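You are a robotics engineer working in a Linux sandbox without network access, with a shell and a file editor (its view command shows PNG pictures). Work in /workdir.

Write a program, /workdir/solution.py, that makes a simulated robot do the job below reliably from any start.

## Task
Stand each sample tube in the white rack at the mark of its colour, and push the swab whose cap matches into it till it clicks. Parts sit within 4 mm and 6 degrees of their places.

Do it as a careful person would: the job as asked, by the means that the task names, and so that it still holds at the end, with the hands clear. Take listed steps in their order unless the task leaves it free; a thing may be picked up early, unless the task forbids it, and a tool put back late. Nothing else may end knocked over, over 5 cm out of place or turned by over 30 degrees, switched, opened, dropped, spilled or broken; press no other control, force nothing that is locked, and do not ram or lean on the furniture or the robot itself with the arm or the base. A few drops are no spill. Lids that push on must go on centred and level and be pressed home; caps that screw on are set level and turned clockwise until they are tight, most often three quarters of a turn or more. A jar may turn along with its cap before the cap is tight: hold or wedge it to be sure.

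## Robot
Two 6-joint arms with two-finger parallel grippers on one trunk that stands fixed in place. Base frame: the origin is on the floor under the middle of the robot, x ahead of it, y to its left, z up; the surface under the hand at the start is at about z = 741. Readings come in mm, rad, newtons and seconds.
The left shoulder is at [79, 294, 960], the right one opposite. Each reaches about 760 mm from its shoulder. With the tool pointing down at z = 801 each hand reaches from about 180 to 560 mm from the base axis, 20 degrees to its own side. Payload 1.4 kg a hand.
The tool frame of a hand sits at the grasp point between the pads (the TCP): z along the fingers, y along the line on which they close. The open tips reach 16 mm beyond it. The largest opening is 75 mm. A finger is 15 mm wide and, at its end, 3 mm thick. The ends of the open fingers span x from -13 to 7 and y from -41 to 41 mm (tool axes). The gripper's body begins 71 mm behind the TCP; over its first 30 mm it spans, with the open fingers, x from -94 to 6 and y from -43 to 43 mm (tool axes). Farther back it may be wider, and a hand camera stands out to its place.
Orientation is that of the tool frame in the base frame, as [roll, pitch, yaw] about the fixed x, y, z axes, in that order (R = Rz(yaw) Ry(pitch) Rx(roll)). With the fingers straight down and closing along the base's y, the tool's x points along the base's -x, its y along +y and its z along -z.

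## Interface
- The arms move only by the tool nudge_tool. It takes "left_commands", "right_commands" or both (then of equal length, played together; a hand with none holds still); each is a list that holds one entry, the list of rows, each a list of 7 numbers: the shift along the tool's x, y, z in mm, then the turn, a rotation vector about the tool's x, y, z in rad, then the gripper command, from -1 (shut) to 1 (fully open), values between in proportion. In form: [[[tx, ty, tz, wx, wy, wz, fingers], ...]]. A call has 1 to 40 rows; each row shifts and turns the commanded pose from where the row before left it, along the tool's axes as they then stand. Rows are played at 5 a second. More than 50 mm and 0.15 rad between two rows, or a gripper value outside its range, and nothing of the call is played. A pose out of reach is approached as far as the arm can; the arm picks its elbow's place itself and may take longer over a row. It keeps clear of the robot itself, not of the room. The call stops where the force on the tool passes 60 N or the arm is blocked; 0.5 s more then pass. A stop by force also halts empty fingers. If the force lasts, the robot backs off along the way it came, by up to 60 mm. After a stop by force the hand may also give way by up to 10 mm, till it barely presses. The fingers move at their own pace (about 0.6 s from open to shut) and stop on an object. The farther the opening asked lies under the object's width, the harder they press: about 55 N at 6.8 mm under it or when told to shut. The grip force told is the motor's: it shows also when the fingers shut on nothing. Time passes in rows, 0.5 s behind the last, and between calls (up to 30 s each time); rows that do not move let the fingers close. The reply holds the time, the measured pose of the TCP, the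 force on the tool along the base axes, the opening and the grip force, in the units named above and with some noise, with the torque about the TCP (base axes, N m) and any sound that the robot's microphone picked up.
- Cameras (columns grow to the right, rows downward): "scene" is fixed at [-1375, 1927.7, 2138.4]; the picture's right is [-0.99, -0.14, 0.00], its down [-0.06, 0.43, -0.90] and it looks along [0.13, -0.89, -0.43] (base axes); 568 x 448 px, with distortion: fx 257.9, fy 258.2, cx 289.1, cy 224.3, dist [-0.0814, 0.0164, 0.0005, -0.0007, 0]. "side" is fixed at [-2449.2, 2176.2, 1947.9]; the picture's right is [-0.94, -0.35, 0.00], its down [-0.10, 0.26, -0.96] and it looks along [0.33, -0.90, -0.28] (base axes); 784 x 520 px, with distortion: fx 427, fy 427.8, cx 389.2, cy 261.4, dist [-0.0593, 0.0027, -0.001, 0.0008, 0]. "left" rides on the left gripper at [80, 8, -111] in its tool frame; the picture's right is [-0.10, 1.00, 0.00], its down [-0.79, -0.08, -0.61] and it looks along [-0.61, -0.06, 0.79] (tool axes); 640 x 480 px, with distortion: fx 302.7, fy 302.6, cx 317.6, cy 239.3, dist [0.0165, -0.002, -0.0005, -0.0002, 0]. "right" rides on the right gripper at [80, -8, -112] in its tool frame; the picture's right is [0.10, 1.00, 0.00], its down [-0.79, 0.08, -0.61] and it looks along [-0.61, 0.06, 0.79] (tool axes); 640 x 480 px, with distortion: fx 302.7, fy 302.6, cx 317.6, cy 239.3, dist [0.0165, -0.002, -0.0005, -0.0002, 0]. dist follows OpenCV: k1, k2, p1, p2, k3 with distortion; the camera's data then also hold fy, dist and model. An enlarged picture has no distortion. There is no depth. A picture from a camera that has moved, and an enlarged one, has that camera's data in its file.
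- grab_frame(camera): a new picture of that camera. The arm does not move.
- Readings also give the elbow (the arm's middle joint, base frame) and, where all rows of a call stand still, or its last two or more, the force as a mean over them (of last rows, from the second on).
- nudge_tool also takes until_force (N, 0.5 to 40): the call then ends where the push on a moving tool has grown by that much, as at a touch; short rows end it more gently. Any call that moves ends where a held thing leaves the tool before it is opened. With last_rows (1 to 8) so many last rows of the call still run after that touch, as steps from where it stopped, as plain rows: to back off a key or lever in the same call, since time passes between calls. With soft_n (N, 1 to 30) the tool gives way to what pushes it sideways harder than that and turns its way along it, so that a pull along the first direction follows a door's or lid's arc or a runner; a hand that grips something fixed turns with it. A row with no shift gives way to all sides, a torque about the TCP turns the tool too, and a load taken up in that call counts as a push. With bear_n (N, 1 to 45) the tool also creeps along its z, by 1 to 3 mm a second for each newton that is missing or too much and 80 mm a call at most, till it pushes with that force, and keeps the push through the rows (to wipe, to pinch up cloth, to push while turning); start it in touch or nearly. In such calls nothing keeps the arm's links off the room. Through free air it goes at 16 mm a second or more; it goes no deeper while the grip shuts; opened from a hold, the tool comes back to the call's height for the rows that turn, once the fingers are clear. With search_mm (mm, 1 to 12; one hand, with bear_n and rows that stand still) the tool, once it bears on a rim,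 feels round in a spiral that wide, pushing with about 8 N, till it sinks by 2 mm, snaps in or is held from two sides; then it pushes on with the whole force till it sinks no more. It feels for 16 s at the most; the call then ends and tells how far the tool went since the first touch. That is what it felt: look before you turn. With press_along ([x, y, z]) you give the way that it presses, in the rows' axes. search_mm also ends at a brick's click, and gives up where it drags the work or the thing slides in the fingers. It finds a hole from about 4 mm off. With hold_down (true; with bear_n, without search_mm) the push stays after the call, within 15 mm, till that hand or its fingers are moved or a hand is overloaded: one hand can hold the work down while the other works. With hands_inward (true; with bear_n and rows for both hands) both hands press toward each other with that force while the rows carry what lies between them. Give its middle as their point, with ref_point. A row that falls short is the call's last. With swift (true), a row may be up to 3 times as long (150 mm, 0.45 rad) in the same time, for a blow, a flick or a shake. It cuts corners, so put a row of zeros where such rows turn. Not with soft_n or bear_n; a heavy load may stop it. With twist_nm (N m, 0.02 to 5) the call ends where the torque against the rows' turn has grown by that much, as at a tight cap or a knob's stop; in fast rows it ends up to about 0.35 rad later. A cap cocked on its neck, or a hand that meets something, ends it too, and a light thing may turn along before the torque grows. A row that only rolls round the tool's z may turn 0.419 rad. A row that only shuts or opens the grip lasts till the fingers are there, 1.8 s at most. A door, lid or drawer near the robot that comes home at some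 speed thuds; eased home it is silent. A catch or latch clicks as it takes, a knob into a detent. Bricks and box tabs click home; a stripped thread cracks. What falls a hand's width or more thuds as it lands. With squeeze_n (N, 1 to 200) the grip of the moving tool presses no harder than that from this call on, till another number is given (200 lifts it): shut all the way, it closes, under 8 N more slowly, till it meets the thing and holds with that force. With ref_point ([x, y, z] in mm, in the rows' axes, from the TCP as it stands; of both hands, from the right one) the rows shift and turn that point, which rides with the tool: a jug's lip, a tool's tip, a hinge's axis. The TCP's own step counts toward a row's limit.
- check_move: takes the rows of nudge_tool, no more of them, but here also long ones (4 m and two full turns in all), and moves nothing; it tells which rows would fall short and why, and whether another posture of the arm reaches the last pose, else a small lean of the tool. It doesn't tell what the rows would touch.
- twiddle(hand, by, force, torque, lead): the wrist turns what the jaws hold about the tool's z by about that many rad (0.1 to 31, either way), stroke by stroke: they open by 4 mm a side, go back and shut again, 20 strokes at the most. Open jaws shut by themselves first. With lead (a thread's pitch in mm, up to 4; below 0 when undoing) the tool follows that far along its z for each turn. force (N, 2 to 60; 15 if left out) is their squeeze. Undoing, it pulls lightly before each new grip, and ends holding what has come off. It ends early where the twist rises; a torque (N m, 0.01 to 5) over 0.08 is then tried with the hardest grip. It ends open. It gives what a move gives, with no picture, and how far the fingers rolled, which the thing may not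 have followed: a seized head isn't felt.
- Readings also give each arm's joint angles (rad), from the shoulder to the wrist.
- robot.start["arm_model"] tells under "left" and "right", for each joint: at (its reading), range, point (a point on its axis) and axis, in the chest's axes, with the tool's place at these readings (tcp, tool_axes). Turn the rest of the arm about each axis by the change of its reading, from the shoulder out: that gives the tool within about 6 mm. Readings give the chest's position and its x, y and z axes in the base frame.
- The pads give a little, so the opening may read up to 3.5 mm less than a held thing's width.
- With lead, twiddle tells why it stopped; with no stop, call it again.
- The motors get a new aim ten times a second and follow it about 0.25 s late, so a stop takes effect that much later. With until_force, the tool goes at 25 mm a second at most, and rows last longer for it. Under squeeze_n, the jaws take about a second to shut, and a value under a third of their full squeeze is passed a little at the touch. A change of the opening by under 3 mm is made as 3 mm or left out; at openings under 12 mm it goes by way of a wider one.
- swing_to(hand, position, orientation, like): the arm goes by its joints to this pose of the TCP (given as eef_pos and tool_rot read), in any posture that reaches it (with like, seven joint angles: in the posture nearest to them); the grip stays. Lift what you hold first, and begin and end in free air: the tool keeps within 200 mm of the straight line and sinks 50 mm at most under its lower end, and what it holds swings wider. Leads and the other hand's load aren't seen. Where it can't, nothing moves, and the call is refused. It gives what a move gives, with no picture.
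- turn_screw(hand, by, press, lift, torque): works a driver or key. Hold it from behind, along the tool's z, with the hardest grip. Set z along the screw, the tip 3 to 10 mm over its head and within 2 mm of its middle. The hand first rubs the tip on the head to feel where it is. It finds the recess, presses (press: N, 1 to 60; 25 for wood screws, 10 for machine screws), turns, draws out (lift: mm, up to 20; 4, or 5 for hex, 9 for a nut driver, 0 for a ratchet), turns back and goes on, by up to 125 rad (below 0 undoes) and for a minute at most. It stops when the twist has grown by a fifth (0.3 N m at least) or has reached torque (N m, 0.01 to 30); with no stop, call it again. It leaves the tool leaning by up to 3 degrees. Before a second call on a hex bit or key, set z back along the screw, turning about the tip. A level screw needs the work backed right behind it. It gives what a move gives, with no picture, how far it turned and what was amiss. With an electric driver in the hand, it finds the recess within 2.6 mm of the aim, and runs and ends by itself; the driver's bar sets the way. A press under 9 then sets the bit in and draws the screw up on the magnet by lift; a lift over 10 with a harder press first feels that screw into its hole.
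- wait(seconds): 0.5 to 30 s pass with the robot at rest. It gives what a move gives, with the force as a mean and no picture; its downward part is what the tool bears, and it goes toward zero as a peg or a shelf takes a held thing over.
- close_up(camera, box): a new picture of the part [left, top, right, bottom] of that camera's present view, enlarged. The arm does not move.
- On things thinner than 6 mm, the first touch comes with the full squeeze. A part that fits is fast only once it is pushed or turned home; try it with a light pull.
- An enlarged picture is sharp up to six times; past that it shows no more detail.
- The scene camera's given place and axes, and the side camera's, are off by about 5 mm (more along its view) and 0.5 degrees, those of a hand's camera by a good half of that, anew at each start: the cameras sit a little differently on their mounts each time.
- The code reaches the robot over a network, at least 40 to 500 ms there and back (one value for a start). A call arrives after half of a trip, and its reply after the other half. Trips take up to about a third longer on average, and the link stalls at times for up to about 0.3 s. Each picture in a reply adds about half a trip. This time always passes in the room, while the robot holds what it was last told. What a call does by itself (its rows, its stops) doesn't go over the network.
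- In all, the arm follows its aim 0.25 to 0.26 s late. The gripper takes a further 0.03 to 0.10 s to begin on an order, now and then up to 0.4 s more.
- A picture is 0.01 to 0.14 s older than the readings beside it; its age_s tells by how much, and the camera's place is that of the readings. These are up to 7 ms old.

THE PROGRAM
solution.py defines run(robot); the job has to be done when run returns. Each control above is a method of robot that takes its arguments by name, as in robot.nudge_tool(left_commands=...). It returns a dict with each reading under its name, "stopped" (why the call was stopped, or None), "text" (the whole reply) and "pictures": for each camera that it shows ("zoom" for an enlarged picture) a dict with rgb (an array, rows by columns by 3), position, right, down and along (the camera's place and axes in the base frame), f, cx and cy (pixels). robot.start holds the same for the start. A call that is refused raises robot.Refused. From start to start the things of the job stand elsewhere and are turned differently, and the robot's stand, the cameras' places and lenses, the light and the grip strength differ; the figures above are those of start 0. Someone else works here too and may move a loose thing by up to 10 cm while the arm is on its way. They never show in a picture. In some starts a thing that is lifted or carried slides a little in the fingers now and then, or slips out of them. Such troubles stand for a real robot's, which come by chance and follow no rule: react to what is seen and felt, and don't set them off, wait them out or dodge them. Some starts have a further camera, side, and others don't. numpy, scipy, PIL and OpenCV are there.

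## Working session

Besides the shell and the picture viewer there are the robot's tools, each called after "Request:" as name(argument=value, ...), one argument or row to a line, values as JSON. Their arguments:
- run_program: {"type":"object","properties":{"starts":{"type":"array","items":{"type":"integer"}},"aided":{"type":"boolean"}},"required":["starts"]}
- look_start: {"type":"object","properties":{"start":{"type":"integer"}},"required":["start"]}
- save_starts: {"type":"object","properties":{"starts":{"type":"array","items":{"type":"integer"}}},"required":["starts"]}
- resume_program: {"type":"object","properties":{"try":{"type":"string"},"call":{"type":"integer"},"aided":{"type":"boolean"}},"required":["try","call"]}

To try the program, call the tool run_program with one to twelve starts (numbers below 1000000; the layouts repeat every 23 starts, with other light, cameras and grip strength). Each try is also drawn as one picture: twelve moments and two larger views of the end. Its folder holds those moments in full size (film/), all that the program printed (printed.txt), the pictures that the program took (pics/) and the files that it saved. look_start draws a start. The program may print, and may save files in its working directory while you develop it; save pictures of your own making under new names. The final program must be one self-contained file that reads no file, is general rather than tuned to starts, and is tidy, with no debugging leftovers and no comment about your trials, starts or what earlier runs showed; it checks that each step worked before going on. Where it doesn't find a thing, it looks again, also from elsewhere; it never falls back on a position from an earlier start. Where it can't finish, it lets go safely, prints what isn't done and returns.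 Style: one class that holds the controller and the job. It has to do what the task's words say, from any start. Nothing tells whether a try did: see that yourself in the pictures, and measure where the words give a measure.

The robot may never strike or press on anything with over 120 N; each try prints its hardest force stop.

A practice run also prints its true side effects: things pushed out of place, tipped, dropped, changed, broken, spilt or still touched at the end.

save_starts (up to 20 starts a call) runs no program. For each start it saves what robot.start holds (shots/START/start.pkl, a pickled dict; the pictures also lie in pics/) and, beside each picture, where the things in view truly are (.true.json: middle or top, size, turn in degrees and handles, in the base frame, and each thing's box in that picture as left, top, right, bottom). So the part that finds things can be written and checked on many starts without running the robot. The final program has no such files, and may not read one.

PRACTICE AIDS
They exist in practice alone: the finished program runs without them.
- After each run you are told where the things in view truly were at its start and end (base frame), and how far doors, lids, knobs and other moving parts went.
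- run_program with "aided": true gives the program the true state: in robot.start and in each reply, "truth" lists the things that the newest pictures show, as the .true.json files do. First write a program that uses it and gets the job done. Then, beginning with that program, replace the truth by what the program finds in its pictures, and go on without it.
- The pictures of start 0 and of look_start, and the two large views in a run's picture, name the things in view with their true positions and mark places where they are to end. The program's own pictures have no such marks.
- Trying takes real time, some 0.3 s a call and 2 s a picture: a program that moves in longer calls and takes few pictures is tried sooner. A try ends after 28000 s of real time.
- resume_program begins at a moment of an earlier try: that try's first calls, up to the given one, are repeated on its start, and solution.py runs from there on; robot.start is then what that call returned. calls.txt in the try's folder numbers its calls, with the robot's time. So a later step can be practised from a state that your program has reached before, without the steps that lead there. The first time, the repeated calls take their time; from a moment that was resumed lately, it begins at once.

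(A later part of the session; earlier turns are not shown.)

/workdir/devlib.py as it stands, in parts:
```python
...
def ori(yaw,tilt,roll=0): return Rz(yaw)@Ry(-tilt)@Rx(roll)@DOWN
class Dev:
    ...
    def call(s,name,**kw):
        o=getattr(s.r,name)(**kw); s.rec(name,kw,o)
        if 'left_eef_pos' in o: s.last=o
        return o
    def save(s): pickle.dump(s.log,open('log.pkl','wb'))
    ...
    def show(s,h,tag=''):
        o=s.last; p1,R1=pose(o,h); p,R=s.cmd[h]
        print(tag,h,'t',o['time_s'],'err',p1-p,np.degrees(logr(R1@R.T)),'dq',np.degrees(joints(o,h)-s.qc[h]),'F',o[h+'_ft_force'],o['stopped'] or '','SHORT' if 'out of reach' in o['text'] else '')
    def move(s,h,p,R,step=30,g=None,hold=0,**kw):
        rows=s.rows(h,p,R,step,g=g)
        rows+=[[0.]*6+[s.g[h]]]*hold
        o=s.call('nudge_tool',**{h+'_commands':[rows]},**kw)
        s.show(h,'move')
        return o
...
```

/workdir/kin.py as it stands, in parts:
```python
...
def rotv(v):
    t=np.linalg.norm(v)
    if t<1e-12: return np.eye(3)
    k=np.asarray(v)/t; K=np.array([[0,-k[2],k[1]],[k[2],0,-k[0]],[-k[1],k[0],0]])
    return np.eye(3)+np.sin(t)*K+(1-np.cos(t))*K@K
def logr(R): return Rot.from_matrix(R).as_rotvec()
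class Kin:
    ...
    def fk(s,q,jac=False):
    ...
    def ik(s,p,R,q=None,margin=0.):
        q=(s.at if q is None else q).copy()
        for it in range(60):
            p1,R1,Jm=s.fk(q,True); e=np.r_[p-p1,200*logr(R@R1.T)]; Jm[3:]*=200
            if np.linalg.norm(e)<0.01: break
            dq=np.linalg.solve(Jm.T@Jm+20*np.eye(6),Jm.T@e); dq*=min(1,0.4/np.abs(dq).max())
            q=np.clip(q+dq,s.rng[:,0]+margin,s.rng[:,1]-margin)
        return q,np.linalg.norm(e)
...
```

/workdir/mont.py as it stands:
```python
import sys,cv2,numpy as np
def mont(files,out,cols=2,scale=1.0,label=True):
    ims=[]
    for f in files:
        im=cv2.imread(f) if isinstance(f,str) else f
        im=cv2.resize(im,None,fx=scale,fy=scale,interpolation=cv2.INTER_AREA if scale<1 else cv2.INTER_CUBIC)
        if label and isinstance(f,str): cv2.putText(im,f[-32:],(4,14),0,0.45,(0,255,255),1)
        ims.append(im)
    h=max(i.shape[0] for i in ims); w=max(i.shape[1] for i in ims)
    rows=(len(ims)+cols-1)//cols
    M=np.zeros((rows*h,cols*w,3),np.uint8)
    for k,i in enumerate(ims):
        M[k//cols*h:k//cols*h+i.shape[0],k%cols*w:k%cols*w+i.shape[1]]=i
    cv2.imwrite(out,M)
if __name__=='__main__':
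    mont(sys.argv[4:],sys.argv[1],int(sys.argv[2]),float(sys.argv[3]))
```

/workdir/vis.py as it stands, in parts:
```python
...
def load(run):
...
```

View /workdir/tmp/m1.png

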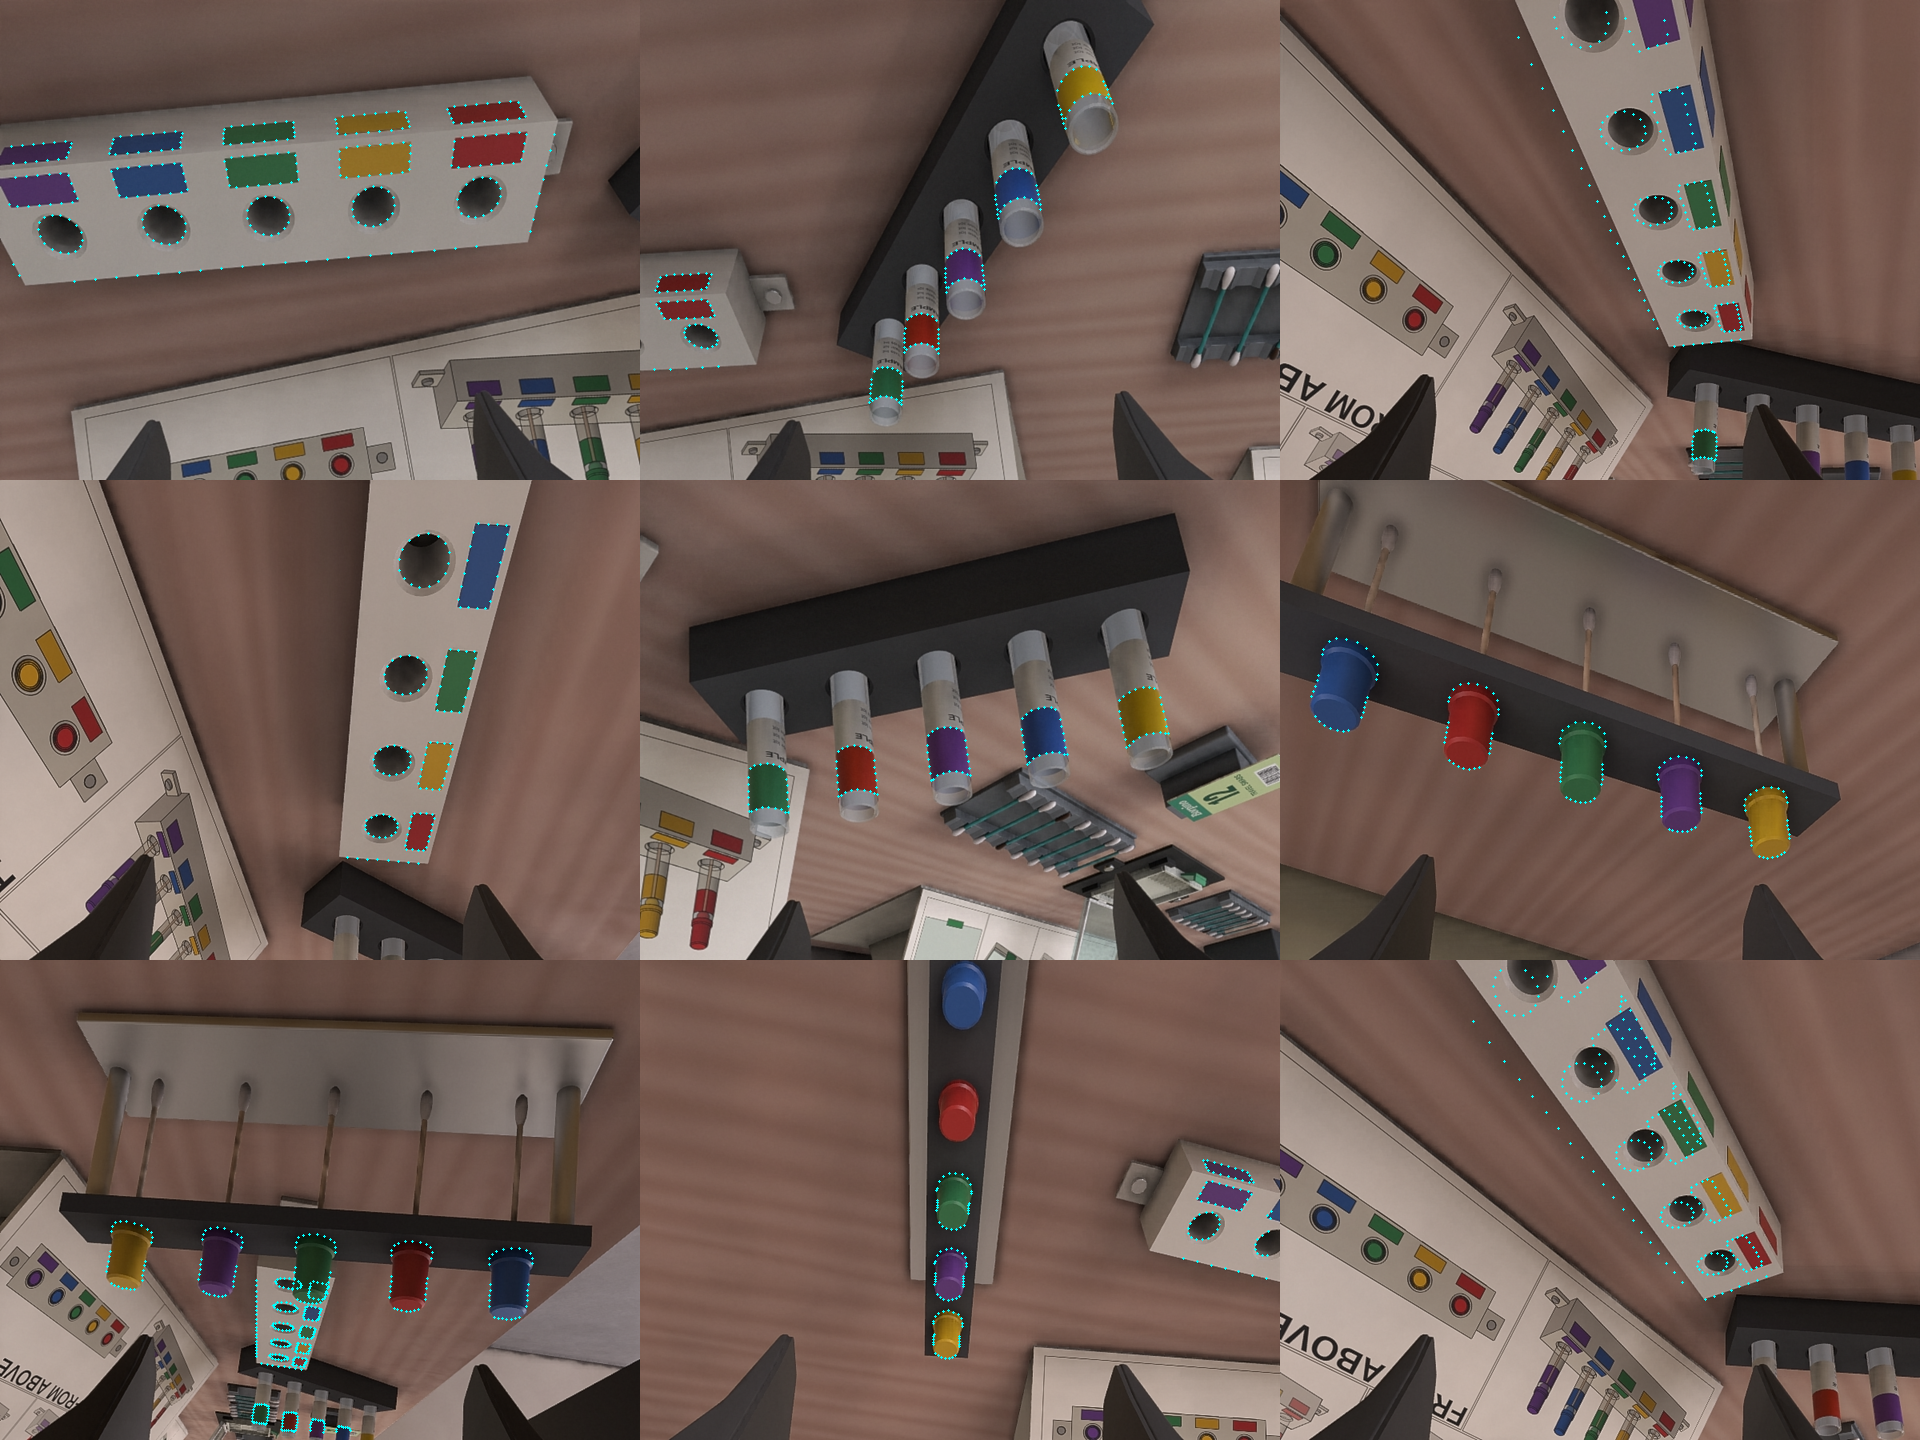

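```bash
cd /workdir; cat > t3.py <<'E'
from vis import *
from scipy.optimize import least_squares
g,out=pickle.load(open('tmp/ba1.pkl','rb')); st=pickle.load(open('shots/0/start.pkl','rb'))
for h in ['left','right']:
    K=Kin(st,h); O=[o for o in out if o['hand']==h and o['sd'][:3].max()<1.7]
    Ts=[]; 
    for o in O:
        p,R=o['tool']; Ts.append(np.r_[R.T@(o['rp']-p),logr(R.T@o['rR'])])
    Ts=np.array(Ts); t=np.median(Ts[:,:3],0); C=rotv(np.median(Ts[:,3:],0)); print(h,t,np.median(Ts[:,3:],0).round(4).tolist(),Ts.std(0))
    for o in O:
        R=o['rR']@C.T; o['qr'],e=K.ik(o['rp']-R@t,R,o['q'])
        R=o['R']@C.T; q,e=K.ik(o['p']-R@t,R,o['q'])
        Rr=o['rR']@C.T
        print(np.degrees(o['qr']).round(0),'dq',np.degrees(q-o['qr']),'cmd-q',np.degrees(o['qc']-o['qr']),'tcp',o['p']-R@t-(o['rp']-Rr@t))
    def res(x,mode):
        r=[]
        for o in O:
            q=o['qr']+x[:6]
            if mode>1: q=q+x[12:18]*np.tanh((o['qc']-o['qr'])/.002)
            p,R=K.fk(q)
            pc=p+R@(t+x[6:9]); Rc=R@rotv(x[9:12])@C
            r.append(np.r_[pc-o['p'],300*logr(Rc@o['R'].T)])
        return np.r_[np.concatenate(r),x[6:9]/3,x[9:12]/.005,x[12:]*10]
    for mode in(1,2):
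        s=least_squares(res,np.zeros(18),args=(mode,)); print(np.degrees(s.x[:6]),s.x[6:9],np.degrees(s.x[9:12]),np.degrees(s.x[12:])); r=s.fun[:6*len(O)].reshape(-1,6); r[:,3:]*=57.3/300; print(r.std(0))
E
python3 t3.py
```

```text
left [  79.46    6.96 -110.48] [-0.4965, -0.5472, 1.6024] [0.2  0.17 0.15 0.   0.   0.  ]
[ 35.  23.  84.  57. 101.  33.] dq [-0.85  1.8  -1.73  2.46 -1.12 -3.16] cmd-q [-0.02  0.24 -0.2  -0.41  0.4   0.3 ] tcp [-1.05  6.51 -4.95]
[ 46.   4. 112.  39. 114.  40.] dq [-1.38  1.75 -0.95  1.58 -1.48 -3.7 ] cmd-q [ 0.18 -0.3   0.29 -0.65  0.71  0.7 ] tcp [ 1.12  7.93 -7.65]
[ 29.  12. 101.  41.  90.  -0.] dq [-0.78  1.77 -1.4   2.11 -0.79 -3.  ] cmd-q [ 0.04  0.4  -0.17  0.35 -0.32 -0.56] tcp [ 0.33  5.86 -5.98]
[ 29.  42.  58.  71.  85. -30.] dq [-0.71  2.35 -3.27  3.33 -0.44 -2.76] cmd-q [ 0.04  0.6  -0.58  0.62 -0.16 -0.44] tcp [ 1.52  6.12 -3.25]
[ 16.  26.  79.  64.  68. -61.] dq [-0.55  2.42 -2.82  2.97 -0.59 -2.57] cmd-q [ 0.01  0.04 -0.53  0.06 -0.33 -0.46] tcp [ 1.88  2.63 -4.01]
[30. 44. 56. 74. 98. 59.] dq [-0.91  2.55 -3.59  3.47 -1.14 -2.95] cmd-q [ 0.05  0.56 -0.52  0.59  0.55  0.36] tcp [-1.16  6.49 -3.3 ]
[ 45.  30.  70.  73. 114.  73.] dq [-0.9   1.6  -1.29  2.03 -1.13 -3.24] cmd-q [-0.08 -0.11 -0.12  0.19  0.32  0.3 ] tcp [-1.73  7.27 -6.08]
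[30. 33. 53. 83. 92. 11.] dq [-0.54  1.96 -2.44  2.9  -0.55 -2.7 ] cmd-q [-0.13  0.17  0.16  0.05 -0.47 -0.54] tcp [-1.16  5.61 -2.85]
[-1. 26. 79. 75. 90. -1.] dq [-0.26  1.5  -1.84  2.32 -0.97 -2.19] cmd-q [-0.16  0.15  0.43 -0.5  -0.44 -0.44] tcp [-2.05  0.36  0.03]
[ -2.  -9. 114.  56.  90.  -1.] dq [-0.17  1.99 -0.99  1.42 -1.14 -2.33] cmd-q [-0.18 -0.15  0.03 -0.38 -0.54 -0.41] tcp [-1.16 -0.74 -4.61]
[ 11.   1. 113.  54. 111.  58.] dq [-0.6   1.85 -1.11  1.44 -1.57 -2.79] cmd-q [ 0.11 -0.09 -0.   -0.47  0.57  0.46] tcp [-3.27  0.24 -4.93]
[ 31.  -5. 121.  55. 129.  78.] dq [-1.36  1.68 -0.74  0.63 -1.35 -3.57] cmd-q [-0.25  0.26 -0.28  0.59  0.46  0.32] tcp [-1.6   4.54 -5.59]
[ -2.  11.  97.  65.  84. -41.] dq [-0.01  1.88 -1.73  2.   -0.87 -2.14] cmd-q [ 0.02  0.35 -0.19  0.38 -0.4  -0.63] tcp [ 0.41 -1.26 -2.47]
[ -2.  13.  96.  67.  81. -71.] dq [-0.3   1.7  -1.54  1.72 -0.9  -2.18] cmd-q [-0.02  0.15 -0.06  0.34 -0.48 -0.51] tcp [ 1.06 -0.37 -2.71]
[-2.  3. 90. 77. 89. -3.] dq [-0.04  1.82 -1.23  1.84 -1.24 -2.32] cmd-q [ 0.11  0.23 -0.51  0.64  0.49  0.63] tcp [-1.34 -1.69 -2.9 ]
[-0.64  1.28 -1.08  1.95 -0.99 -2.79] [-1.63 -0.19  0.8 ] [-0.04  0.28  0.  ] [0. 0. 0. 0. 0. 0.]
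[1.02 1.8  1.87 0.26 0.19 0.16]
[-0.63  1.41 -1.11  1.97 -0.97 -2.77] [-1.76 -0.07  0.82] [ 0.01  0.2  -0.  ] [-0.05 -0.19 -0.02 -0.   -0.11 -0.07]
[1.08 1.81 1.64 0.25 0.17 0.13]
right [  79.66   -7.46 -111.37] [-0.5334, -0.4842, 1.4163] [0.12 0.18 0.13 0.   0.   0.  ]
[16. 32. 70. 77. 90. 16.] dq [ 1.03 -0.43  0.82 -1.82  1.54 -1.73] cmd-q [ 0.05  0.09 -0.04  0.19  0.35  0.58] tcp [ 3.39  2.01 -1.92]
[ 23.  -1. 107.  57.  97.  22.] dq [ 1.17 -0.33  0.4  -1.27  1.88 -1.56] cmd-q [ 0.01 -0.31  0.25 -0.7   0.53  0.65] tcp [3.04 0.93 0.74]
[13. 28. 76. 75. 90. 42.] dq [ 0.77 -0.68  1.09 -1.84  1.72 -1.91] cmd-q [-0.04  0.43 -0.58  0.6  -0.5   0.65] tcp [ 2.17 -0.71 -1.79]
[ 31.  23.  85.  77. 114. 102.] dq [ 0.57 -1.2   1.61 -1.92  1.62 -2.05] cmd-q [ 0.06  0.24 -0.26  0.43  0.6   0.7 ] tcp [ 0.43 -0.75  0.92]
[ 18.  16.  90.  64.  87. -21.] dq [ 1.67 -0.37  0.54 -1.48  1.9  -1.11] cmd-q [ 0.01  0.1  -0.06  0.27 -0.24 -0.57] tcp [2.92 5.04 0.07]
[ 18.  18.  90.  66.  82. -51.] dq [ 1.81 -0.71  0.94 -1.66  1.82 -0.94] cmd-q [ 0.12  0.1  -0.09  0.32 -0.09 -0.35] tcp [1.89 6.4  0.55]
[ -15.   19.   99.   72.   47. -103.] dq [ 0.99 -2.01  2.17 -2.41  0.91 -1.45] cmd-q [ 0.03  0.17 -0.15  0.48 -0.72 -0.71] tcp [0.17 3.46 0.06]
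[21. 10. 82. 79. 93. 20.] dq [ 1.2  -0.53  0.65 -1.47  1.75 -1.46] cmd-q [ 0.02  0.06 -0.18  0.43  0.46  0.5 ] tcp [ 2.69  1.45 -0.17]
[46. 44. 51. 66. 98. 25.] dq [ 1.25  0.64 -0.61 -0.85  2.39 -1.73] cmd-q [ 0.2   0.23 -0.16  0.15  0.89 -0.44] tcp [ 1.6   5.49 -1.35]
[ 37.  50.  39.  75.  76. -41.] dq [ 1.42 -0.42  1.14 -1.97  2.3  -1.28] cmd-q [ 0.12  0.74 -1.05  1.14  0.52 -0.68] tcp [ 1.2   7.21 -1.14]
[ 51.  43.  54.  66. 108.  48.] dq [ 0.99  0.86 -0.85 -0.64  2.3  -2.05] cmd-q [ 0.1   0.23 -0.13  0.7   0.79  0.77] tcp [ 2.09  3.99 -1.37]
[ 1.   -0.81  1.37 -1.78  1.59 -1.79] [-2.47  1.41  0.49] [ 0.3  -0.06 -0.02] [0. 0. 0. 0. 0. 0.]
[0.67 1.06 1.85 0.38 0.23 0.08]
[ 0.92 -1.07  1.29 -1.6   1.57 -1.8 ] [-2.33  1.57  0.88] [ 0.27  0.06 -0.03] [ 0.17  0.28 -0.04 -0.19  0.19 -0.02]
[0.83 0.96 1.7  0.34 0.24 0.07]
```

```bash
cd /workdir; cat > e4.py <<'E'
def run(robot):
    d=Dev(robot)
    try:
        for tilt,x in [(8,270),(24,290),(38,330)]:
            for h,y in [('left',200),('right',-190)]:
                d.move(h,[x,y,975],ori(0,tilt),hold=5,step=45); d.call('grab_frame',camera=h)
    finally: d.save()
E
sed -i 's/        print(tag,h,/        if not QUIET: print(tag,h,/' devlib.py
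(echo "QUIET=1"; cat kin.py devlib.py e4.py) > solution.py
```

```text
(no output)
```

Request:
run_program(
  starts=[23,24,25,26,27,28,29,30,31,32,33,34],
)

```text
start 23: the program ran to its end; ended at 19 s after 12 calls; force stops 0; side effects: none; picture: runs/005_start23/film.png
truly, at the start (base frame, mm): red banded tube middle [429.0, 282.0, 791.0], turned -128.0 degrees; yellow banded tube middle [329.0, 359.0, 791.0], turned -128.0 degrees; green banded tube middle [463.0, 256.0, 791.0], turned -128.0 degrees; blue banded tube middle [362.0, 334.0, 791.0], turned -128.0 degrees; purple banded tube middle [396.0, 308.0, 791.0], turned -128.0 degrees; red capped swab middle [362.0, -188.0, 800.0], turned -84.0 degrees; yellow capped swab middle [488.0, -176.0, 800.0], turned -84.0 degrees; green capped swab middle [404.0, -184.0, 800.0], turned -84.0 degrees; blue capped swab middle [320.0, -192.0, 800.0], turned -84.0 degrees; purple capped swab middle [446.0, -180.0, 800.0], turned -84.0 degrees; grey tube block middle [396.0, 308.0, 756.0], turned -128.0 degrees; swab stand middle [404.0, -184.0, 783.0], turned -84.0 degrees; sample swab leaflet middle [645.0, 119.0, 874.0], turned -85.0 degrees; teal swab middle [497.0, 455.0, 756.0], turned -5.0 degrees; teal swab middle [499.0, 480.0, 756.0], turned -5.0 degrees; oil stained swab middle [501.0, 506.0, 756.0], turned -5.0 degrees
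truly, at the end (base frame, mm): red banded tube middle [429.0, 282.0, 791.0], turned -128.0 degrees; yellow banded tube middle [329.0, 359.0, 791.0], turned -128.0 degrees; green banded tube middle [463.0, 256.0, 791.0], turned -128.0 degrees; blue banded tube middle [362.0, 334.0, 791.0], turned -128.0 degrees; purple banded tube middle [396.0, 308.0, 791.0], turned -128.0 degrees; red capped swab middle [362.0, -188.0, 800.0], turned -84.0 degrees; yellow capped swab middle [488.0, -176.0, 800.0], turned -84.0 degrees; green capped swab middle [404.0, -184.0, 800.0], turned -84.0 degrees; blue capped swab middle [320.0, -192.0, 800.0], turned -84.0 degrees; purple capped swab middle [446.0, -180.0, 800.0], turned -84.0 degrees; swab stand middle [404.0, -184.0, 783.0], turned -84.0 degrees; grey tube block middle [396.0, 308.0, 756.0], turned -128.0 degrees; sample swab leaflet middle [645.0, 119.0, 874.0], turned -85.0 degrees; teal swab middle [497.0, 455.0, 756.0], turned -5.0 degrees; teal swab middle [499.0, 480.0, 756.0], turned -5.0 degrees; label card middle [363.0, 558.0, 771.0], turned -95.0 degrees

start 24: the program ran to its end; ended at 15 s after 12 calls; force stops 0; side effects: none; picture: runs/005_start24/film.png
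truly, at the start (base frame, mm): red banded tube middle [444.0, 229.0, 782.0], turned -112.0 degrees; yellow banded tube middle [333.0, 275.0, 782.0], turned -112.0 degrees; green banded tube middle [482.0, 214.0, 782.0], turned -112.0 degrees; blue banded tube middle [370.0, 260.0, 782.0], turned -112.0 degrees; purple banded tube middle [407.0, 244.0, 782.0], turned -112.0 degrees; red capped swab middle [314.0, -187.0, 790.0], turned -95.0 degrees; yellow capped swab middle [434.0, -198.0, 790.0], turned -95.0 degrees; green capped swab middle [354.0, -190.0, 790.0], turned -95.0 degrees; blue capped swab middle [274.0, -183.0, 790.0], turned -95.0 degrees; purple capped swab middle [394.0, -194.0, 790.0], turned -95.0 degrees; grey tube block middle [407.0, 244.0, 749.0], turned -112.0 degrees; swab stand middle [354.0, -190.0, 775.0], turned -95.0 degrees; teal swab middle [480.0, 380.0, 750.0], turned -4.0 degrees; teal swab middle [482.0, 404.0, 750.0], turned -4.0 degrees; label card middle [344.0, 475.0, 765.0], turned -94.0 degrees; oil stained swab middle [483.0, 427.0, 750.0], turned -4.0 degrees
truly, at the end (base frame, mm): red banded tube middle [444.0, 229.0, 782.0], turned -112.0 degrees; yellow banded tube middle [333.0, 275.0, 782.0], turned -112.0 degrees; green banded tube middle [482.0, 214.0, 782.0], turned -112.0 degrees; blue banded tube middle [370.0, 260.0, 782.0], turned -112.0 degrees; purple banded tube middle [407.0, 244.0, 782.0], turned -112.0 degrees; yellow capped swab middle [434.0, -198.0, 790.0], turned -95.0 degrees; green capped swab middle [354.0, -190.0, 790.0], turned -95.0 degrees; purple capped swab middle [394.0, -194.0, 790.0], turned -95.0 degrees; swab stand middle [354.0, -190.0, 775.0], turned -95.0 degrees; grey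 tube block middle [407.0, 244.0, 749.0], turned -112.0 degrees; teal swab middle [480.0, 380.0, 750.0], turned -4.0 degrees; teal swab middle [482.0, 404.0, 750.0], turned -4.0 degrees; label card middle [344.0, 475.0, 765.0], turned -94.0 degrees; oil stained swab middle [483.0, 427.0, 750.0], turned -4.0 degrees; label block middle [359.0, 474.0, 749.0], turned -94.0 degrees; teal swab middle [485.0, 451.0, 750.0], turned -4.0 degrees

start 25: the program ran to its end; ended at 16 s after 12 calls; force stops 0; side effects: none; picture: runs/005_start25/film.png
truly, at the start (base frame, mm): red banded tube middle [536.0, 143.0, 793.0], turned -109.0 degrees; yellow banded tube middle [413.0, 185.0, 793.0], turned -109.0 degrees; green banded tube middle [577.0, 129.0, 793.0], turned -109.0 degrees; blue banded tube middle [454.0, 171.0, 793.0], turned -109.0 degrees; purple banded tube middle [495.0, 157.0, 793.0], turned -109.0 degrees; red capped swab middle [468.0, -256.0, 802.0], turned -100.0 degrees; yellow capped swab middle [596.0, -278.0, 802.0], turned -100.0 degrees; green capped swab middle [510.0, -264.0, 802.0], turned -100.0 degrees; blue capped swab middle [425.0, -249.0, 802.0], turned -100.0 degrees; purple capped swab middle [553.0, -271.0, 802.0], turned -100.0 degrees; label card middle [378.0, 430.0, 772.0], turned -91.0 degrees; label block middle [393.0, 430.0, 756.0], turned -91.0 degrees; teal swab middle [521.0, 460.0, 755.0], turned -1.0 degrees; teal swab middle [521.0, 436.0, 755.0], turned -1.0 degrees; teal swab middle [521.0, 483.0, 755.0], turned -1.0 degrees; teal swab middle [520.0, 413.0, 755.0], turned -1.0 degrees
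truly, at the end (base frame, mm): red banded tube middle [536.0, 143.0, 793.0], turned -109.0 degrees; yellow banded tube middle [413.0, 185.0, 793.0], turned -109.0 degrees; green banded tube middle [577.0, 129.0, 793.0], turned -109.0 degrees; blue banded tube middle [454.0, 171.0, 793.0], turned -109.0 degrees; purple banded tube middle [495.0, 157.0, 793.0], turned -109.0 degrees; red capped swab middle [468.0, -256.0, 802.0], turned -100.0 degrees; yellow capped swab middle [596.0, -278.0, 802.0], turned -100.0 degrees; green capped swab middle [510.0, -264.0, 802.0], turned -100.0 degrees; blue capped swab middle [425.0, -249.0, 802.0], turned -100.0 degrees; purple capped swab middle [553.0, -271.0, 802.0], turned -100.0 degrees; swab stand middle [510.0, -264.0, 785.0], turned -100.0 degrees; grey tube block middle [495.0, 157.0, 757.0], turned -109.0 degrees; label card middle [378.0, 430.0, 772.0], turned -91.0 degrees; teal swab middle [519.0, 342.0, 755.0], turned -1.0 degrees; label block middle [393.0, 430.0, 756.0], turned -91.0 degrees; teal swab middle [519.0, 366.0, 755.0], turned -1.0 degrees

start 26: the program ran to its end; ended at 20 s after 12 calls; force stops 0; side effects: none; picture: runs/005_start26/film.png
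truly, at the start (base frame, mm): red banded tube middle [387.0, 152.0, 786.0], turned -33.0 degrees; yellow banded tube middle [318.0, 46.0, 786.0], turned -33.0 degrees; green banded tube middle [410.0, 187.0, 786.0], turned -33.0 degrees; blue banded tube middle [341.0, 81.0, 786.0], turned -33.0 degrees; purple banded tube middle [364.0, 117.0, 786.0], turned -33.0 degrees; red capped swab middle [534.0, -231.0, 794.0], turned -70.0 degrees; green capped swab middle [573.0, -217.0, 794.0], turned -70.0 degrees; blue capped swab middle [494.0, -245.0, 794.0], turned -70.0 degrees; purple capped swab middle [613.0, -202.0, 794.0], turned -70.0 degrees; grey tube block middle [364.0, 117.0, 750.0], turned -33.0 degrees; teal swab middle [290.0, 280.0, 751.0], turned 39.0 degrees; teal swab middle [273.0, 300.0, 751.0], turned 39.0 degrees; oil stained swab middle [257.0, 320.0, 751.0], turned 39.0 degrees; teal swab middle [240.0, 341.0, 751.0], turned 39.0 degrees; swab rest middle [240.0, 341.0, 743.0], turned -51.0 degrees; teal swab middle [224.0, 361.0, 751.0], turned 39.0 degrees
truly, at the end (base frame, mm): red banded tube middle [387.0, 152.0, 786.0], turned -33.0 degrees; yellow banded tube middle [318.0, 46.0, 786.0], turned -33.0 degrees; green banded tube middle [410.0, 187.0, 786.0], turned -33.0 degrees; blue banded tube middle [341.0, 81.0, 786.0], turned -33.0 degrees; purple banded tube middle [364.0, 117.0, 786.0], turned -33.0 degrees; red capped swab middle [534.0, -231.0, 794.0], turned -70.0 degrees; yellow capped swab middle [653.0, -188.0, 794.0], turned -70.0 degrees; green capped swab middle [573.0, -217.0, 794.0], turned -70.0 degrees; blue capped swab middle [494.0, -245.0, 794.0], turned -70.0 degrees; purple capped swab middle [613.0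, -202.0, 794.0], turned -70.0 degrees; grey tube block middle [364.0, 117.0, 750.0], turned -33.0 degrees; swab rest middle [240.0, 341.0, 743.0], turned -51.0 degrees; swab stand middle [573.0, -217.0, 778.0], turned -70.0 degrees

start 27: the program ran to its end; ended at 19 s after 12 calls; force stops 0; side effects: none; picture: runs/005_start27/film.png
truly, at the start (base frame, mm): red banded tube middle [480.0, 308.0, 799.0], turned -73.0 degrees; yellow banded tube middle [358.0, 271.0, 799.0], turned -73.0 degrees; green banded tube middle [521.0, 321.0, 799.0], turned -73.0 degrees; blue banded tube middle [399.0, 283.0, 799.0], turned -73.0 degrees; purple banded tube middle [440.0, 296.0, 799.0], turned -73.0 degrees; red capped swab middle [482.0, -190.0, 808.0], turned -76.0 degrees; yellow capped swab middle [606.0, -161.0, 808.0], turned -76.0 degrees; green capped swab middle [523.0, -180.0, 808.0], turned -76.0 degrees; blue capped swab middle [441.0, -200.0, 808.0], turned -76.0 degrees; purple capped swab middle [565.0, -171.0, 808.0], turned -76.0 degrees; grey tube block middle [440.0, 296.0, 764.0], turned -73.0 degrees; teal swab middle [484.0, 475.0, 764.0], turned 6.0 degrees; swab stand middle [523.0, -180.0, 791.0], turned -76.0 degrees; teal swab middle [482.0, 499.0, 764.0], turned 6.0 degrees; label card middle [334.0, 546.0, 779.0], turned -84.0 degrees; label block middle [349.0, 548.0, 763.0], turned -84.0 degrees
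truly, at the end (base frame, mm): red banded tube middle [480.0, 308.0, 799.0], turned -73.0 degrees; yellow banded tube middle [358.0, 271.0, 799.0], turned -73.0 degrees; green banded tube middle [521.0, 321.0, 799.0], turned -73.0 degrees; blue banded tube middle [399.0, 283.0, 799.0], turned -73.0 degrees; purple banded tube middle [440.0, 296.0, 799.0], turned -73.0 degrees; red capped swab middle [482.0, -190.0, 808.0], turned -76.0 degrees; yellow capped swab middle [606.0, -161.0, 808.0], turned -76.0 degrees; green capped swab middle [523.0, -180.0, 808.0], turned -76.0 degrees; blue capped swab middle [441.0, -200.0, 808.0], turned -76.0 degrees; purple capped swab middle [565.0, -171.0, 808.0], turned -76.0 degrees; grey tube block middle [440.0, 296.0, 764.0], turned -73.0 degrees; swab stand middle [523.0, -180.0, 791.0], turned -76.0 degrees; teal swab middle [484.0, 475.0, 764.0], turned 6.0 degrees; teal swab middle [482.0, 499.0, 764.0], turned 6.0 degrees; label card middle [334.0, 546.0, 779.0], turned -84.0 degrees; label block middle [349.0, 548.0, 763.0], turned -84.0 degrees

start 28: the program ran to its end; ended at 19 s after 12 calls; force stops 0; side effects: none; picture: runs/005_start28/film.png
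truly, at the start (base frame, mm): red banded tube middle [525.0, 241.0, 792.0], turned -66.0 degrees; yellow banded tube middle [401.0, 185.0, 792.0], turned -66.0 degrees; green banded tube middle [566.0, 260.0, 792.0], turned -66.0 degrees; blue banded tube middle [442.0, 204.0, 792.0], turned -66.0 degrees; purple banded tube middle [483.0, 222.0, 792.0], turned -66.0 degrees; red capped swab middle [358.0, -183.0, 801.0], turned -122.0 degrees; yellow capped swab middle [473.0, -256.0, 801.0], turned -122.0 degrees; green capped swab middle [396.0, -208.0, 801.0], turned -122.0 degrees; blue capped swab middle [320.0, -159.0, 801.0], turned -122.0 degrees; purple capped swab middle [435.0, -232.0, 801.0], turned -122.0 degrees; label card middle [361.0, 491.0, 768.0], turned -91.0 degrees; label block middle [376.0, 491.0, 753.0], turned -91.0 degrees; teal swab middle [503.0, 473.0, 752.0], turned -1.0 degrees; teal swab middle [503.0, 498.0, 752.0], turned -1.0 degrees; oil stained swab middle [502.0, 449.0, 752.0], turned -1.0 degrees; teal swab middle [504.0, 523.0, 752.0], turned -1.0 degrees
truly, at the end (base frame, mm): red banded tube middle [525.0, 241.0, 792.0], turned -66.0 degrees; yellow banded tube middle [401.0, 185.0, 792.0], turned -66.0 degrees; green banded tube middle [566.0, 260.0, 792.0], turned -66.0 degrees; blue banded tube middle [442.0, 204.0, 792.0], turned -66.0 degrees; purple banded tube middle [483.0, 222.0, 792.0], turned -66.0 degrees; red capped swab middle [358.0, -183.0, 801.0], turned -122.0 degrees; yellow capped swab middle [473.0, -256.0, 801.0], turned -122.0 degrees; green capped swab middle [396.0, -208.0, 801.0], turned -122.0 degrees; blue capped swab middle [320.0, -159.0, 801.0], turned -122.0 degrees; purple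 capped swab middle [435.0, -232.0, 801.0], turned -122.0 degrees; swab stand middle [396.0, -208.0, 783.0], turned -122.0 degrees; grey tube block middle [483.0, 222.0, 754.0], turned -66.0 degrees; teal swab middle [501.0, 399.0, 752.0], turned -1.0 degrees; label card middle [361.0, 491.0, 768.0], turned -91.0 degrees; teal swab middle [502.0, 424.0, 752.0], turned -1.0 degrees; label block middle [376.0, 491.0, 753.0], turned -91.0 degrees

start 29: the program ran to its end; ended at 14 s after 12 calls; force stops 0; side effects: none; picture: runs/005_start29/film.png
truly, at the start (base frame, mm): red banded tube middle [503.0, 201.0, 783.0], turned -112.0 degrees; yellow banded tube middle [386.0, 249.0, 783.0], turned -112.0 degrees; green banded tube middle [542.0, 185.0, 783.0], turned -112.0 degrees; blue banded tube middle [425.0, 233.0, 783.0], turned -112.0 degrees; purple banded tube middle [464.0, 217.0, 783.0], turned -112.0 degrees; red capped swab middle [478.0, -183.0, 792.0], turned -108.0 degrees; yellow capped swab middle [598.0, -223.0, 792.0], turned -108.0 degrees; green capped swab middle [518.0, -197.0, 792.0], turned -108.0 degrees; blue capped swab middle [438.0, -170.0, 792.0], turned -108.0 degrees; purple capped swab middle [558.0, -210.0, 792.0], turned -108.0 degrees; grey tube block middle [464.0, 217.0, 748.0], turned -112.0 degrees; teal swab middle [486.0, 387.0, 748.0], turned 6.0 degrees; teal swab middle [483.0, 413.0, 748.0], turned 6.0 degrees; label card middle [335.0, 466.0, 763.0], turned -84.0 degrees; label block middle [350.0, 467.0, 748.0], turned -84.0 degrees; oil stained swab middle [481.0, 439.0, 747.0], turned 6.0 degrees
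truly, at the end (base frame, mm): red banded tube middle [503.0, 201.0, 783.0], turned -112.0 degrees; yellow banded tube middle [386.0, 249.0, 783.0], turned -112.0 degrees; green banded tube middle [542.0, 185.0, 783.0], turned -112.0 degrees; blue banded tube middle [425.0, 233.0, 783.0], turned -112.0 degrees; purple banded tube middle [464.0, 217.0, 783.0], turned -112.0 degrees; red capped swab middle [478.0, -183.0, 792.0], turned -108.0 degrees; yellow capped swab middle [598.0, -223.0, 792.0], turned -108.0 degrees; green capped swab middle [518.0, -197.0, 792.0], turned -108.0 degrees; blue capped swab middle [438.0, -170.0, 792.0], turned -108.0 degrees; purple capped swab middle [558.0, -210.0, 792.0], turned -108.0 degrees; grey tube block middle [464.0, 217.0, 748.0], turned -112.0 degrees; swab stand middle [518.0, -197.0, 776.0], turned -108.0 degrees; teal swab middle [486.0, 387.0, 748.0], turned 6.0 degrees; label card middle [335.0, 466.0, 763.0], turned -84.0 degrees; teal swab middle [483.0, 413.0, 748.0], turned 6.0 degrees; label block middle [350.0, 467.0, 748.0], turned -84.0 degrees

start 30: the program ran to its end; ended at 20 s after 12 calls; force stops 0; side effects: none; picture: runs/005_start30/film.png
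truly, at the start (base frame, mm): red banded tube middle [535.0, 122.0, 787.0], turned -126.0 degrees; yellow banded tube middle [437.0, 195.0, 787.0], turned -126.0 degrees; green banded tube middle [568.0, 98.0, 787.0], turned -126.0 degrees; blue banded tube middle [470.0, 171.0, 787.0], turned -126.0 degrees; purple banded tube middle [502.0, 147.0, 787.0], turned -126.0 degrees; red capped swab middle [378.0, -273.0, 795.0], turned -125.0 degrees; yellow capped swab middle [478.0, -343.0, 795.0], turned -125.0 degrees; green capped swab middle [411.0, -297.0, 795.0], turned -125.0 degrees; blue capped swab middle [344.0, -250.0, 795.0], turned -125.0 degrees; purple capped swab middle [444.0, -320.0, 795.0], turned -125.0 degrees; label card middle [417.0, 455.0, 769.0], turned -96.0 degrees; label block middle [431.0, 453.0, 753.0], turned -96.0 degrees; swab stand middle [411.0, -297.0, 779.0], turned -125.0 degrees; oil stained swab middle [553.0, 400.0, 754.0], turned -6.0 degrees; teal swab middle [556.0, 425.0, 754.0], turned -6.0 degrees; teal swab middle [551.0, 375.0, 754.0], turned -6.0 degrees
truly, at the end (base frame, mm): red banded tube middle [535.0, 122.0, 787.0], turned -126.0 degrees; yellow banded tube middle [437.0, 195.0, 787.0], turned -126.0 degrees; green banded tube middle [568.0, 98.0, 787.0], turned -126.0 degrees; blue banded tube middle [470.0, 171.0, 787.0], turned -126.0 degrees; purple banded tube middle [502.0, 147.0, 787.0], turned -126.0 degrees; red capped swab middle [378.0, -273.0, 795.0], turned -125.0 degrees; yellow capped swab middle [478.0, -343.0, 795.0], turned -125.0 degrees; green capped swab middle [411.0, -297.0, 795.0], turned -125.0 degrees; blue capped swab middle [344.0, -250.0, 795.0], turned -125.0 degrees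; purple capped swab middle [444.0, -320.0, 795.0], turned -125.0 degrees; swab stand middle [411.0, -297.0, 779.0], turned -125.0 degrees; grey tube block middle [502.0, 147.0, 753.0], turned -126.0 degrees; label card middle [417.0, 455.0, 769.0], turned -96.0 degrees; teal swab middle [548.0, 349.0, 754.0], turned -6.0 degrees; label block middle [431.0, 453.0, 753.0], turned -96.0 degrees; teal swab middle [551.0, 375.0, 754.0], turned -6.0 degrees

start 31: the program ran to its end; ended at 15 s after 12 calls; force stops 0; side effects: none; picture: runs/005_start31/film.png
truly, at the start (base frame, mm): red banded tube middle [578.0, 210.0, 795.0], turned -109.0 degrees; yellow banded tube middle [468.0, 248.0, 795.0], turned -109.0 degrees; green banded tube middle [615.0, 198.0, 795.0], turned -109.0 degrees; blue banded tube middle [505.0, 235.0, 795.0], turned -109.0 degrees; purple banded tube middle [542.0, 223.0, 795.0], turned -109.0 degrees; red capped swab middle [457.0, -152.0, 803.0], turned -103.0 degrees; yellow capped swab middle [571.0, -178.0, 803.0], turned -103.0 degrees; green capped swab middle [495.0, -161.0, 803.0], turned -103.0 degrees; blue capped swab middle [419.0, -144.0, 803.0], turned -103.0 degrees; purple capped swab middle [533.0, -169.0, 803.0], turned -103.0 degrees; label card middle [390.0, 511.0, 780.0], turned -87.0 degrees; label block middle [405.0, 511.0, 764.0], turned -87.0 degrees; teal swab middle [533.0, 503.0, 764.0], turned 3.0 degrees; oil stained swab middle [534.0, 477.0, 764.0], turned 3.0 degrees; teal swab middle [532.0, 528.0, 764.0], turned 3.0 degrees; teal swab middle [535.0, 451.0, 764.0], turned 3.0 degrees
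truly, at the end (base frame, mm): red banded tube middle [578.0, 210.0, 795.0], turned -109.0 degrees; yellow banded tube middle [468.0, 248.0, 795.0], turned -109.0 degrees; green banded tube middle [615.0, 198.0, 795.0], turned -109.0 degrees; blue banded tube middle [505.0, 235.0, 795.0], turned -109.0 degrees; purple banded tube middle [542.0, 223.0, 795.0], turned -109.0 degrees; red capped swab middle [457.0, -152.0, 803.0], turned -103.0 degrees; yellow capped swab middle [571.0, -178.0, 803.0], turned -103.0 degrees; green capped swab middle [495.0, -161.0, 803.0], turned -103.0 degrees; blue capped swab middle [419.0, -144.0, 803.0], turned -103.0 degrees; purple capped swab middle [533.0, -169.0, 803.0], turned -103.0 degrees; swab stand middle [495.0, -161.0, 789.0], turned -103.0 degrees; grey tube block middle [542.0, 223.0, 763.0], turned -109.0 degrees; label card middle [390.0, 511.0, 780.0], turned -87.0 degrees; teal swab middle [537.0, 426.0, 764.0], turned 3.0 degrees; label block middle [405.0, 511.0, 764.0], turned -87.0 degrees; teal swab middle [535.0, 451.0, 764.0], turned 3.0 degrees

start 32: the program ran to its end; ended at 15 s after 12 calls; force stops 0; side effects: none; picture: runs/005_start32/film.png
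truly, at the start (base frame, mm): red banded tube middle [390.0, 357.0, 783.0], turned -84.0 degrees; yellow banded tube middle [271.0, 345.0, 783.0], turned -84.0 degrees; green banded tube middle [430.0, 361.0, 783.0], turned -84.0 degrees; blue banded tube middle [310.0, 349.0, 783.0], turned -84.0 degrees; purple banded tube middle [350.0, 353.0, 783.0], turned -84.0 degrees; red capped swab middle [348.0, -91.0, 791.0], turned -79.0 degrees; yellow capped swab middle [466.0, -68.0, 791.0], turned -79.0 degrees; green capped swab middle [388.0, -83.0, 791.0], turned -79.0 degrees; blue capped swab middle [309.0, -99.0, 791.0], turned -79.0 degrees; purple capped swab middle [427.0, -75.0, 791.0], turned -79.0 degrees; grey tube block middle [350.0, 353.0, 749.0], turned -84.0 degrees; teal swab middle [398.0, 522.0, 751.0], turned 5.0 degrees; sample swab leaflet middle [595.0, 199.0, 862.0], turned -83.0 degrees; swab stand middle [388.0, -83.0, 776.0], turned -79.0 degrees; teal swab middle [396.0, 545.0, 751.0], turned 5.0 degrees; oil stained swab middle [394.0, 569.0, 750.0], turned 5.0 degrees
truly, at the end (base frame, mm): red banded tube middle [390.0, 357.0, 783.0], turned -84.0 degrees; yellow banded tube middle [271.0, 345.0, 783.0], turned -84.0 degrees; green banded tube middle [430.0, 361.0, 783.0], turned -84.0 degrees; blue banded tube middle [310.0, 349.0, 783.0], turned -84.0 degrees; purple banded tube middle [350.0, 353.0, 783.0], turned -84.0 degrees; red capped swab middle [348.0, -91.0, 791.0], turned -79.0 degrees; yellow capped swab middle [466.0, -68.0, 791.0], turned -79.0 degrees; green capped swab middle [388.0, -83.0, 791.0], turned -79.0 degrees; blue capped swab middle [309.0, -99.0, 791.0], turned -79.0 degrees; purple capped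 swab middle [427.0, -75.0, 791.0], turned -79.0 degrees; swab stand middle [388.0, -83.0, 776.0], turned -79.0 degrees; grey tube block middle [350.0, 353.0, 749.0], turned -84.0 degrees; sample swab leaflet middle [595.0, 199.0, 862.0], turned -83.0 degrees

start 33: the program ran to its end; ended at 19 s after 12 calls; force stops 0; side effects: none; picture: runs/005_start33/film.png
truly, at the start (base frame, mm): red banded tube middle [396.0, 303.0, 781.0], turned -61.0 degrees; yellow banded tube middle [287.0, 243.0, 781.0], turned -61.0 degrees; green banded tube middle [432.0, 322.0, 781.0], turned -61.0 degrees; blue banded tube middle [323.0, 263.0, 781.0], turned -61.0 degrees; purple banded tube middle [359.0, 283.0, 781.0], turned -61.0 degrees; red capped swab middle [379.0, -130.0, 790.0], turned -100.0 degrees; blue capped swab middle [338.0, -122.0, 790.0], turned -100.0 degrees; grey tube block middle [359.0, 283.0, 747.0], turned -61.0 degrees; swab stand middle [419.0, -137.0, 774.0], turned -100.0 degrees; teal swab middle [447.0, 494.0, 748.0], turned 4.0 degrees; teal swab middle [445.0, 518.0, 748.0], turned 4.0 degrees; sample swab leaflet middle [600.0, 182.0, 862.0], turned -89.0 degrees; oil stained swab middle [443.0, 541.0, 748.0], turned 4.0 degrees; label card middle [299.0, 571.0, 763.0], turned -86.0 degrees; teal swab middle [442.0, 565.0, 748.0], turned 4.0 degrees; label block middle [314.0, 571.0, 747.0], turned -86.0 degrees
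truly, at the end (base frame, mm): red banded tube middle [396.0, 303.0, 781.0], turned -61.0 degrees; yellow banded tube middle [287.0, 243.0, 781.0], turned -61.0 degrees; green banded tube middle [432.0, 322.0, 781.0], turned -61.0 degrees; blue banded tube middle [323.0, 263.0, 781.0], turned -61.0 degrees; purple banded tube middle [359.0, 283.0, 781.0], turned -61.0 degrees; red capped swab middle [379.0, -130.0, 790.0], turned -100.0 degrees; yellow capped swab middle [500.0, -152.0, 790.0], turned -100.0 degrees; green capped swab middle [419.0, -137.0, 790.0], turned -100.0 degrees; blue capped swab middle [338.0, -122.0, 790.0], turned -100.0 degrees; purple capped swab middle [460.0, -145.0, 790.0], turned -100.0 degrees; swab stand middle [419.0, -137.0, 774.0], turned -100.0 degrees; grey tube block middle [359.0, 283.0, 747.0], turned -61.0 degrees; sample swab leaflet middle [600.0, 182.0, 862.0], turned -89.0 degrees; teal swab middle [447.0, 494.0, 748.0], turned 4.0 degrees; teal swab middle [445.0, 518.0, 748.0], turned 4.0 degrees; oil stained swab middle [443.0, 541.0, 748.0], turned 4.0 degrees

start 34: the program ran to its end; ended at 21 s after 12 calls; force stops 0; side effects: none; picture: runs/005_start34/film.png
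truly, at the start (base frame, mm): red banded tube middle [387.0, 232.0, 786.0], turned -84.0 degrees; yellow banded tube middle [271.0, 220.0, 786.0], turned -84.0 degrees; green banded tube middle [426.0, 236.0, 786.0], turned -84.0 degrees; blue banded tube middle [310.0, 224.0, 786.0], turned -84.0 degrees; purple banded tube middle [348.0, 228.0, 786.0], turned -84.0 degrees; red capped swab middle [331.0, -264.0, 793.0], turned -57.0 degrees; yellow capped swab middle [428.0, -200.0, 793.0], turned -57.0 degrees; green capped swab middle [363.0, -243.0, 793.0], turned -57.0 degrees; blue capped swab middle [298.0, -286.0, 793.0], turned -57.0 degrees; purple capped swab middle [396.0, -222.0, 793.0], turned -57.0 degrees; swab stand middle [363.0, -243.0, 779.0], turned -57.0 degrees; label card middle [316.0, 472.0, 770.0], turned -90.0 degrees; label block middle [331.0, 472.0, 754.0], turned -90.0 degrees; teal swab middle [458.0, 484.0, 755.0], turned 0.0 degrees; teal swab middle [458.0, 457.0, 755.0], turned 0.0 degrees; teal swab middle [459.0, 510.0, 755.0], turned 0.0 degrees
truly, at the end (base frame, mm): red banded tube middle [387.0, 232.0, 786.0], turned -84.0 degrees; green banded tube middle [426.0, 236.0, 786.0], turned -84.0 degrees; blue banded tube middle [310.0, 224.0, 786.0], turned -84.0 degrees; purple banded tube middle [348.0, 228.0, 786.0], turned -84.0 degrees; red capped swab middle [331.0, -264.0, 793.0], turned -57.0 degrees; yellow capped swab middle [428.0, -200.0, 793.0], turned -57.0 degrees; green capped swab middle [363.0, -243.0, 793.0], turned -57.0 degrees; purple capped swab middle [396.0, -222.0, 793.0], turned -57.0 degrees; swab stand middle [363.0, -243.0, 779.0], turned -57.0 degrees; grey tube block middle [348.0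, 228.0, 753.0], turned -84.0 degrees; teal swab middle [458.0, 377.0, 755.0], turned 0.0 degrees; teal swab middle [458.0, 404.0, 755.0], turned 0.0 degrees; label card middle [316.0, 472.0, 770.0], turned -90.0 degrees; oil stained swab middle [458.0, 430.0, 755.0], turned 0.0 degrees; label block middle [331.0, 472.0, 754.0], turned -90.0 degrees; teal swab middle [458.0, 457.0, 755.0], turned 0.0 degrees
```

```bash
cd /workdir; cat > t4.py <<'E'
from vis import *
from mont import mont
ims=[]
for s in range(23,35):
    L,V=load(f'005_start{s}')
    V=[v for v in V if v.call>0]
    ims+= [V[3].rgb[:300,:,::-1],V[2].rgb[:300,:,::-1]]
mont(ims,'tmp/m1.png',4,0.75)
E
python3 t4.py
```

```text
(no output)
```

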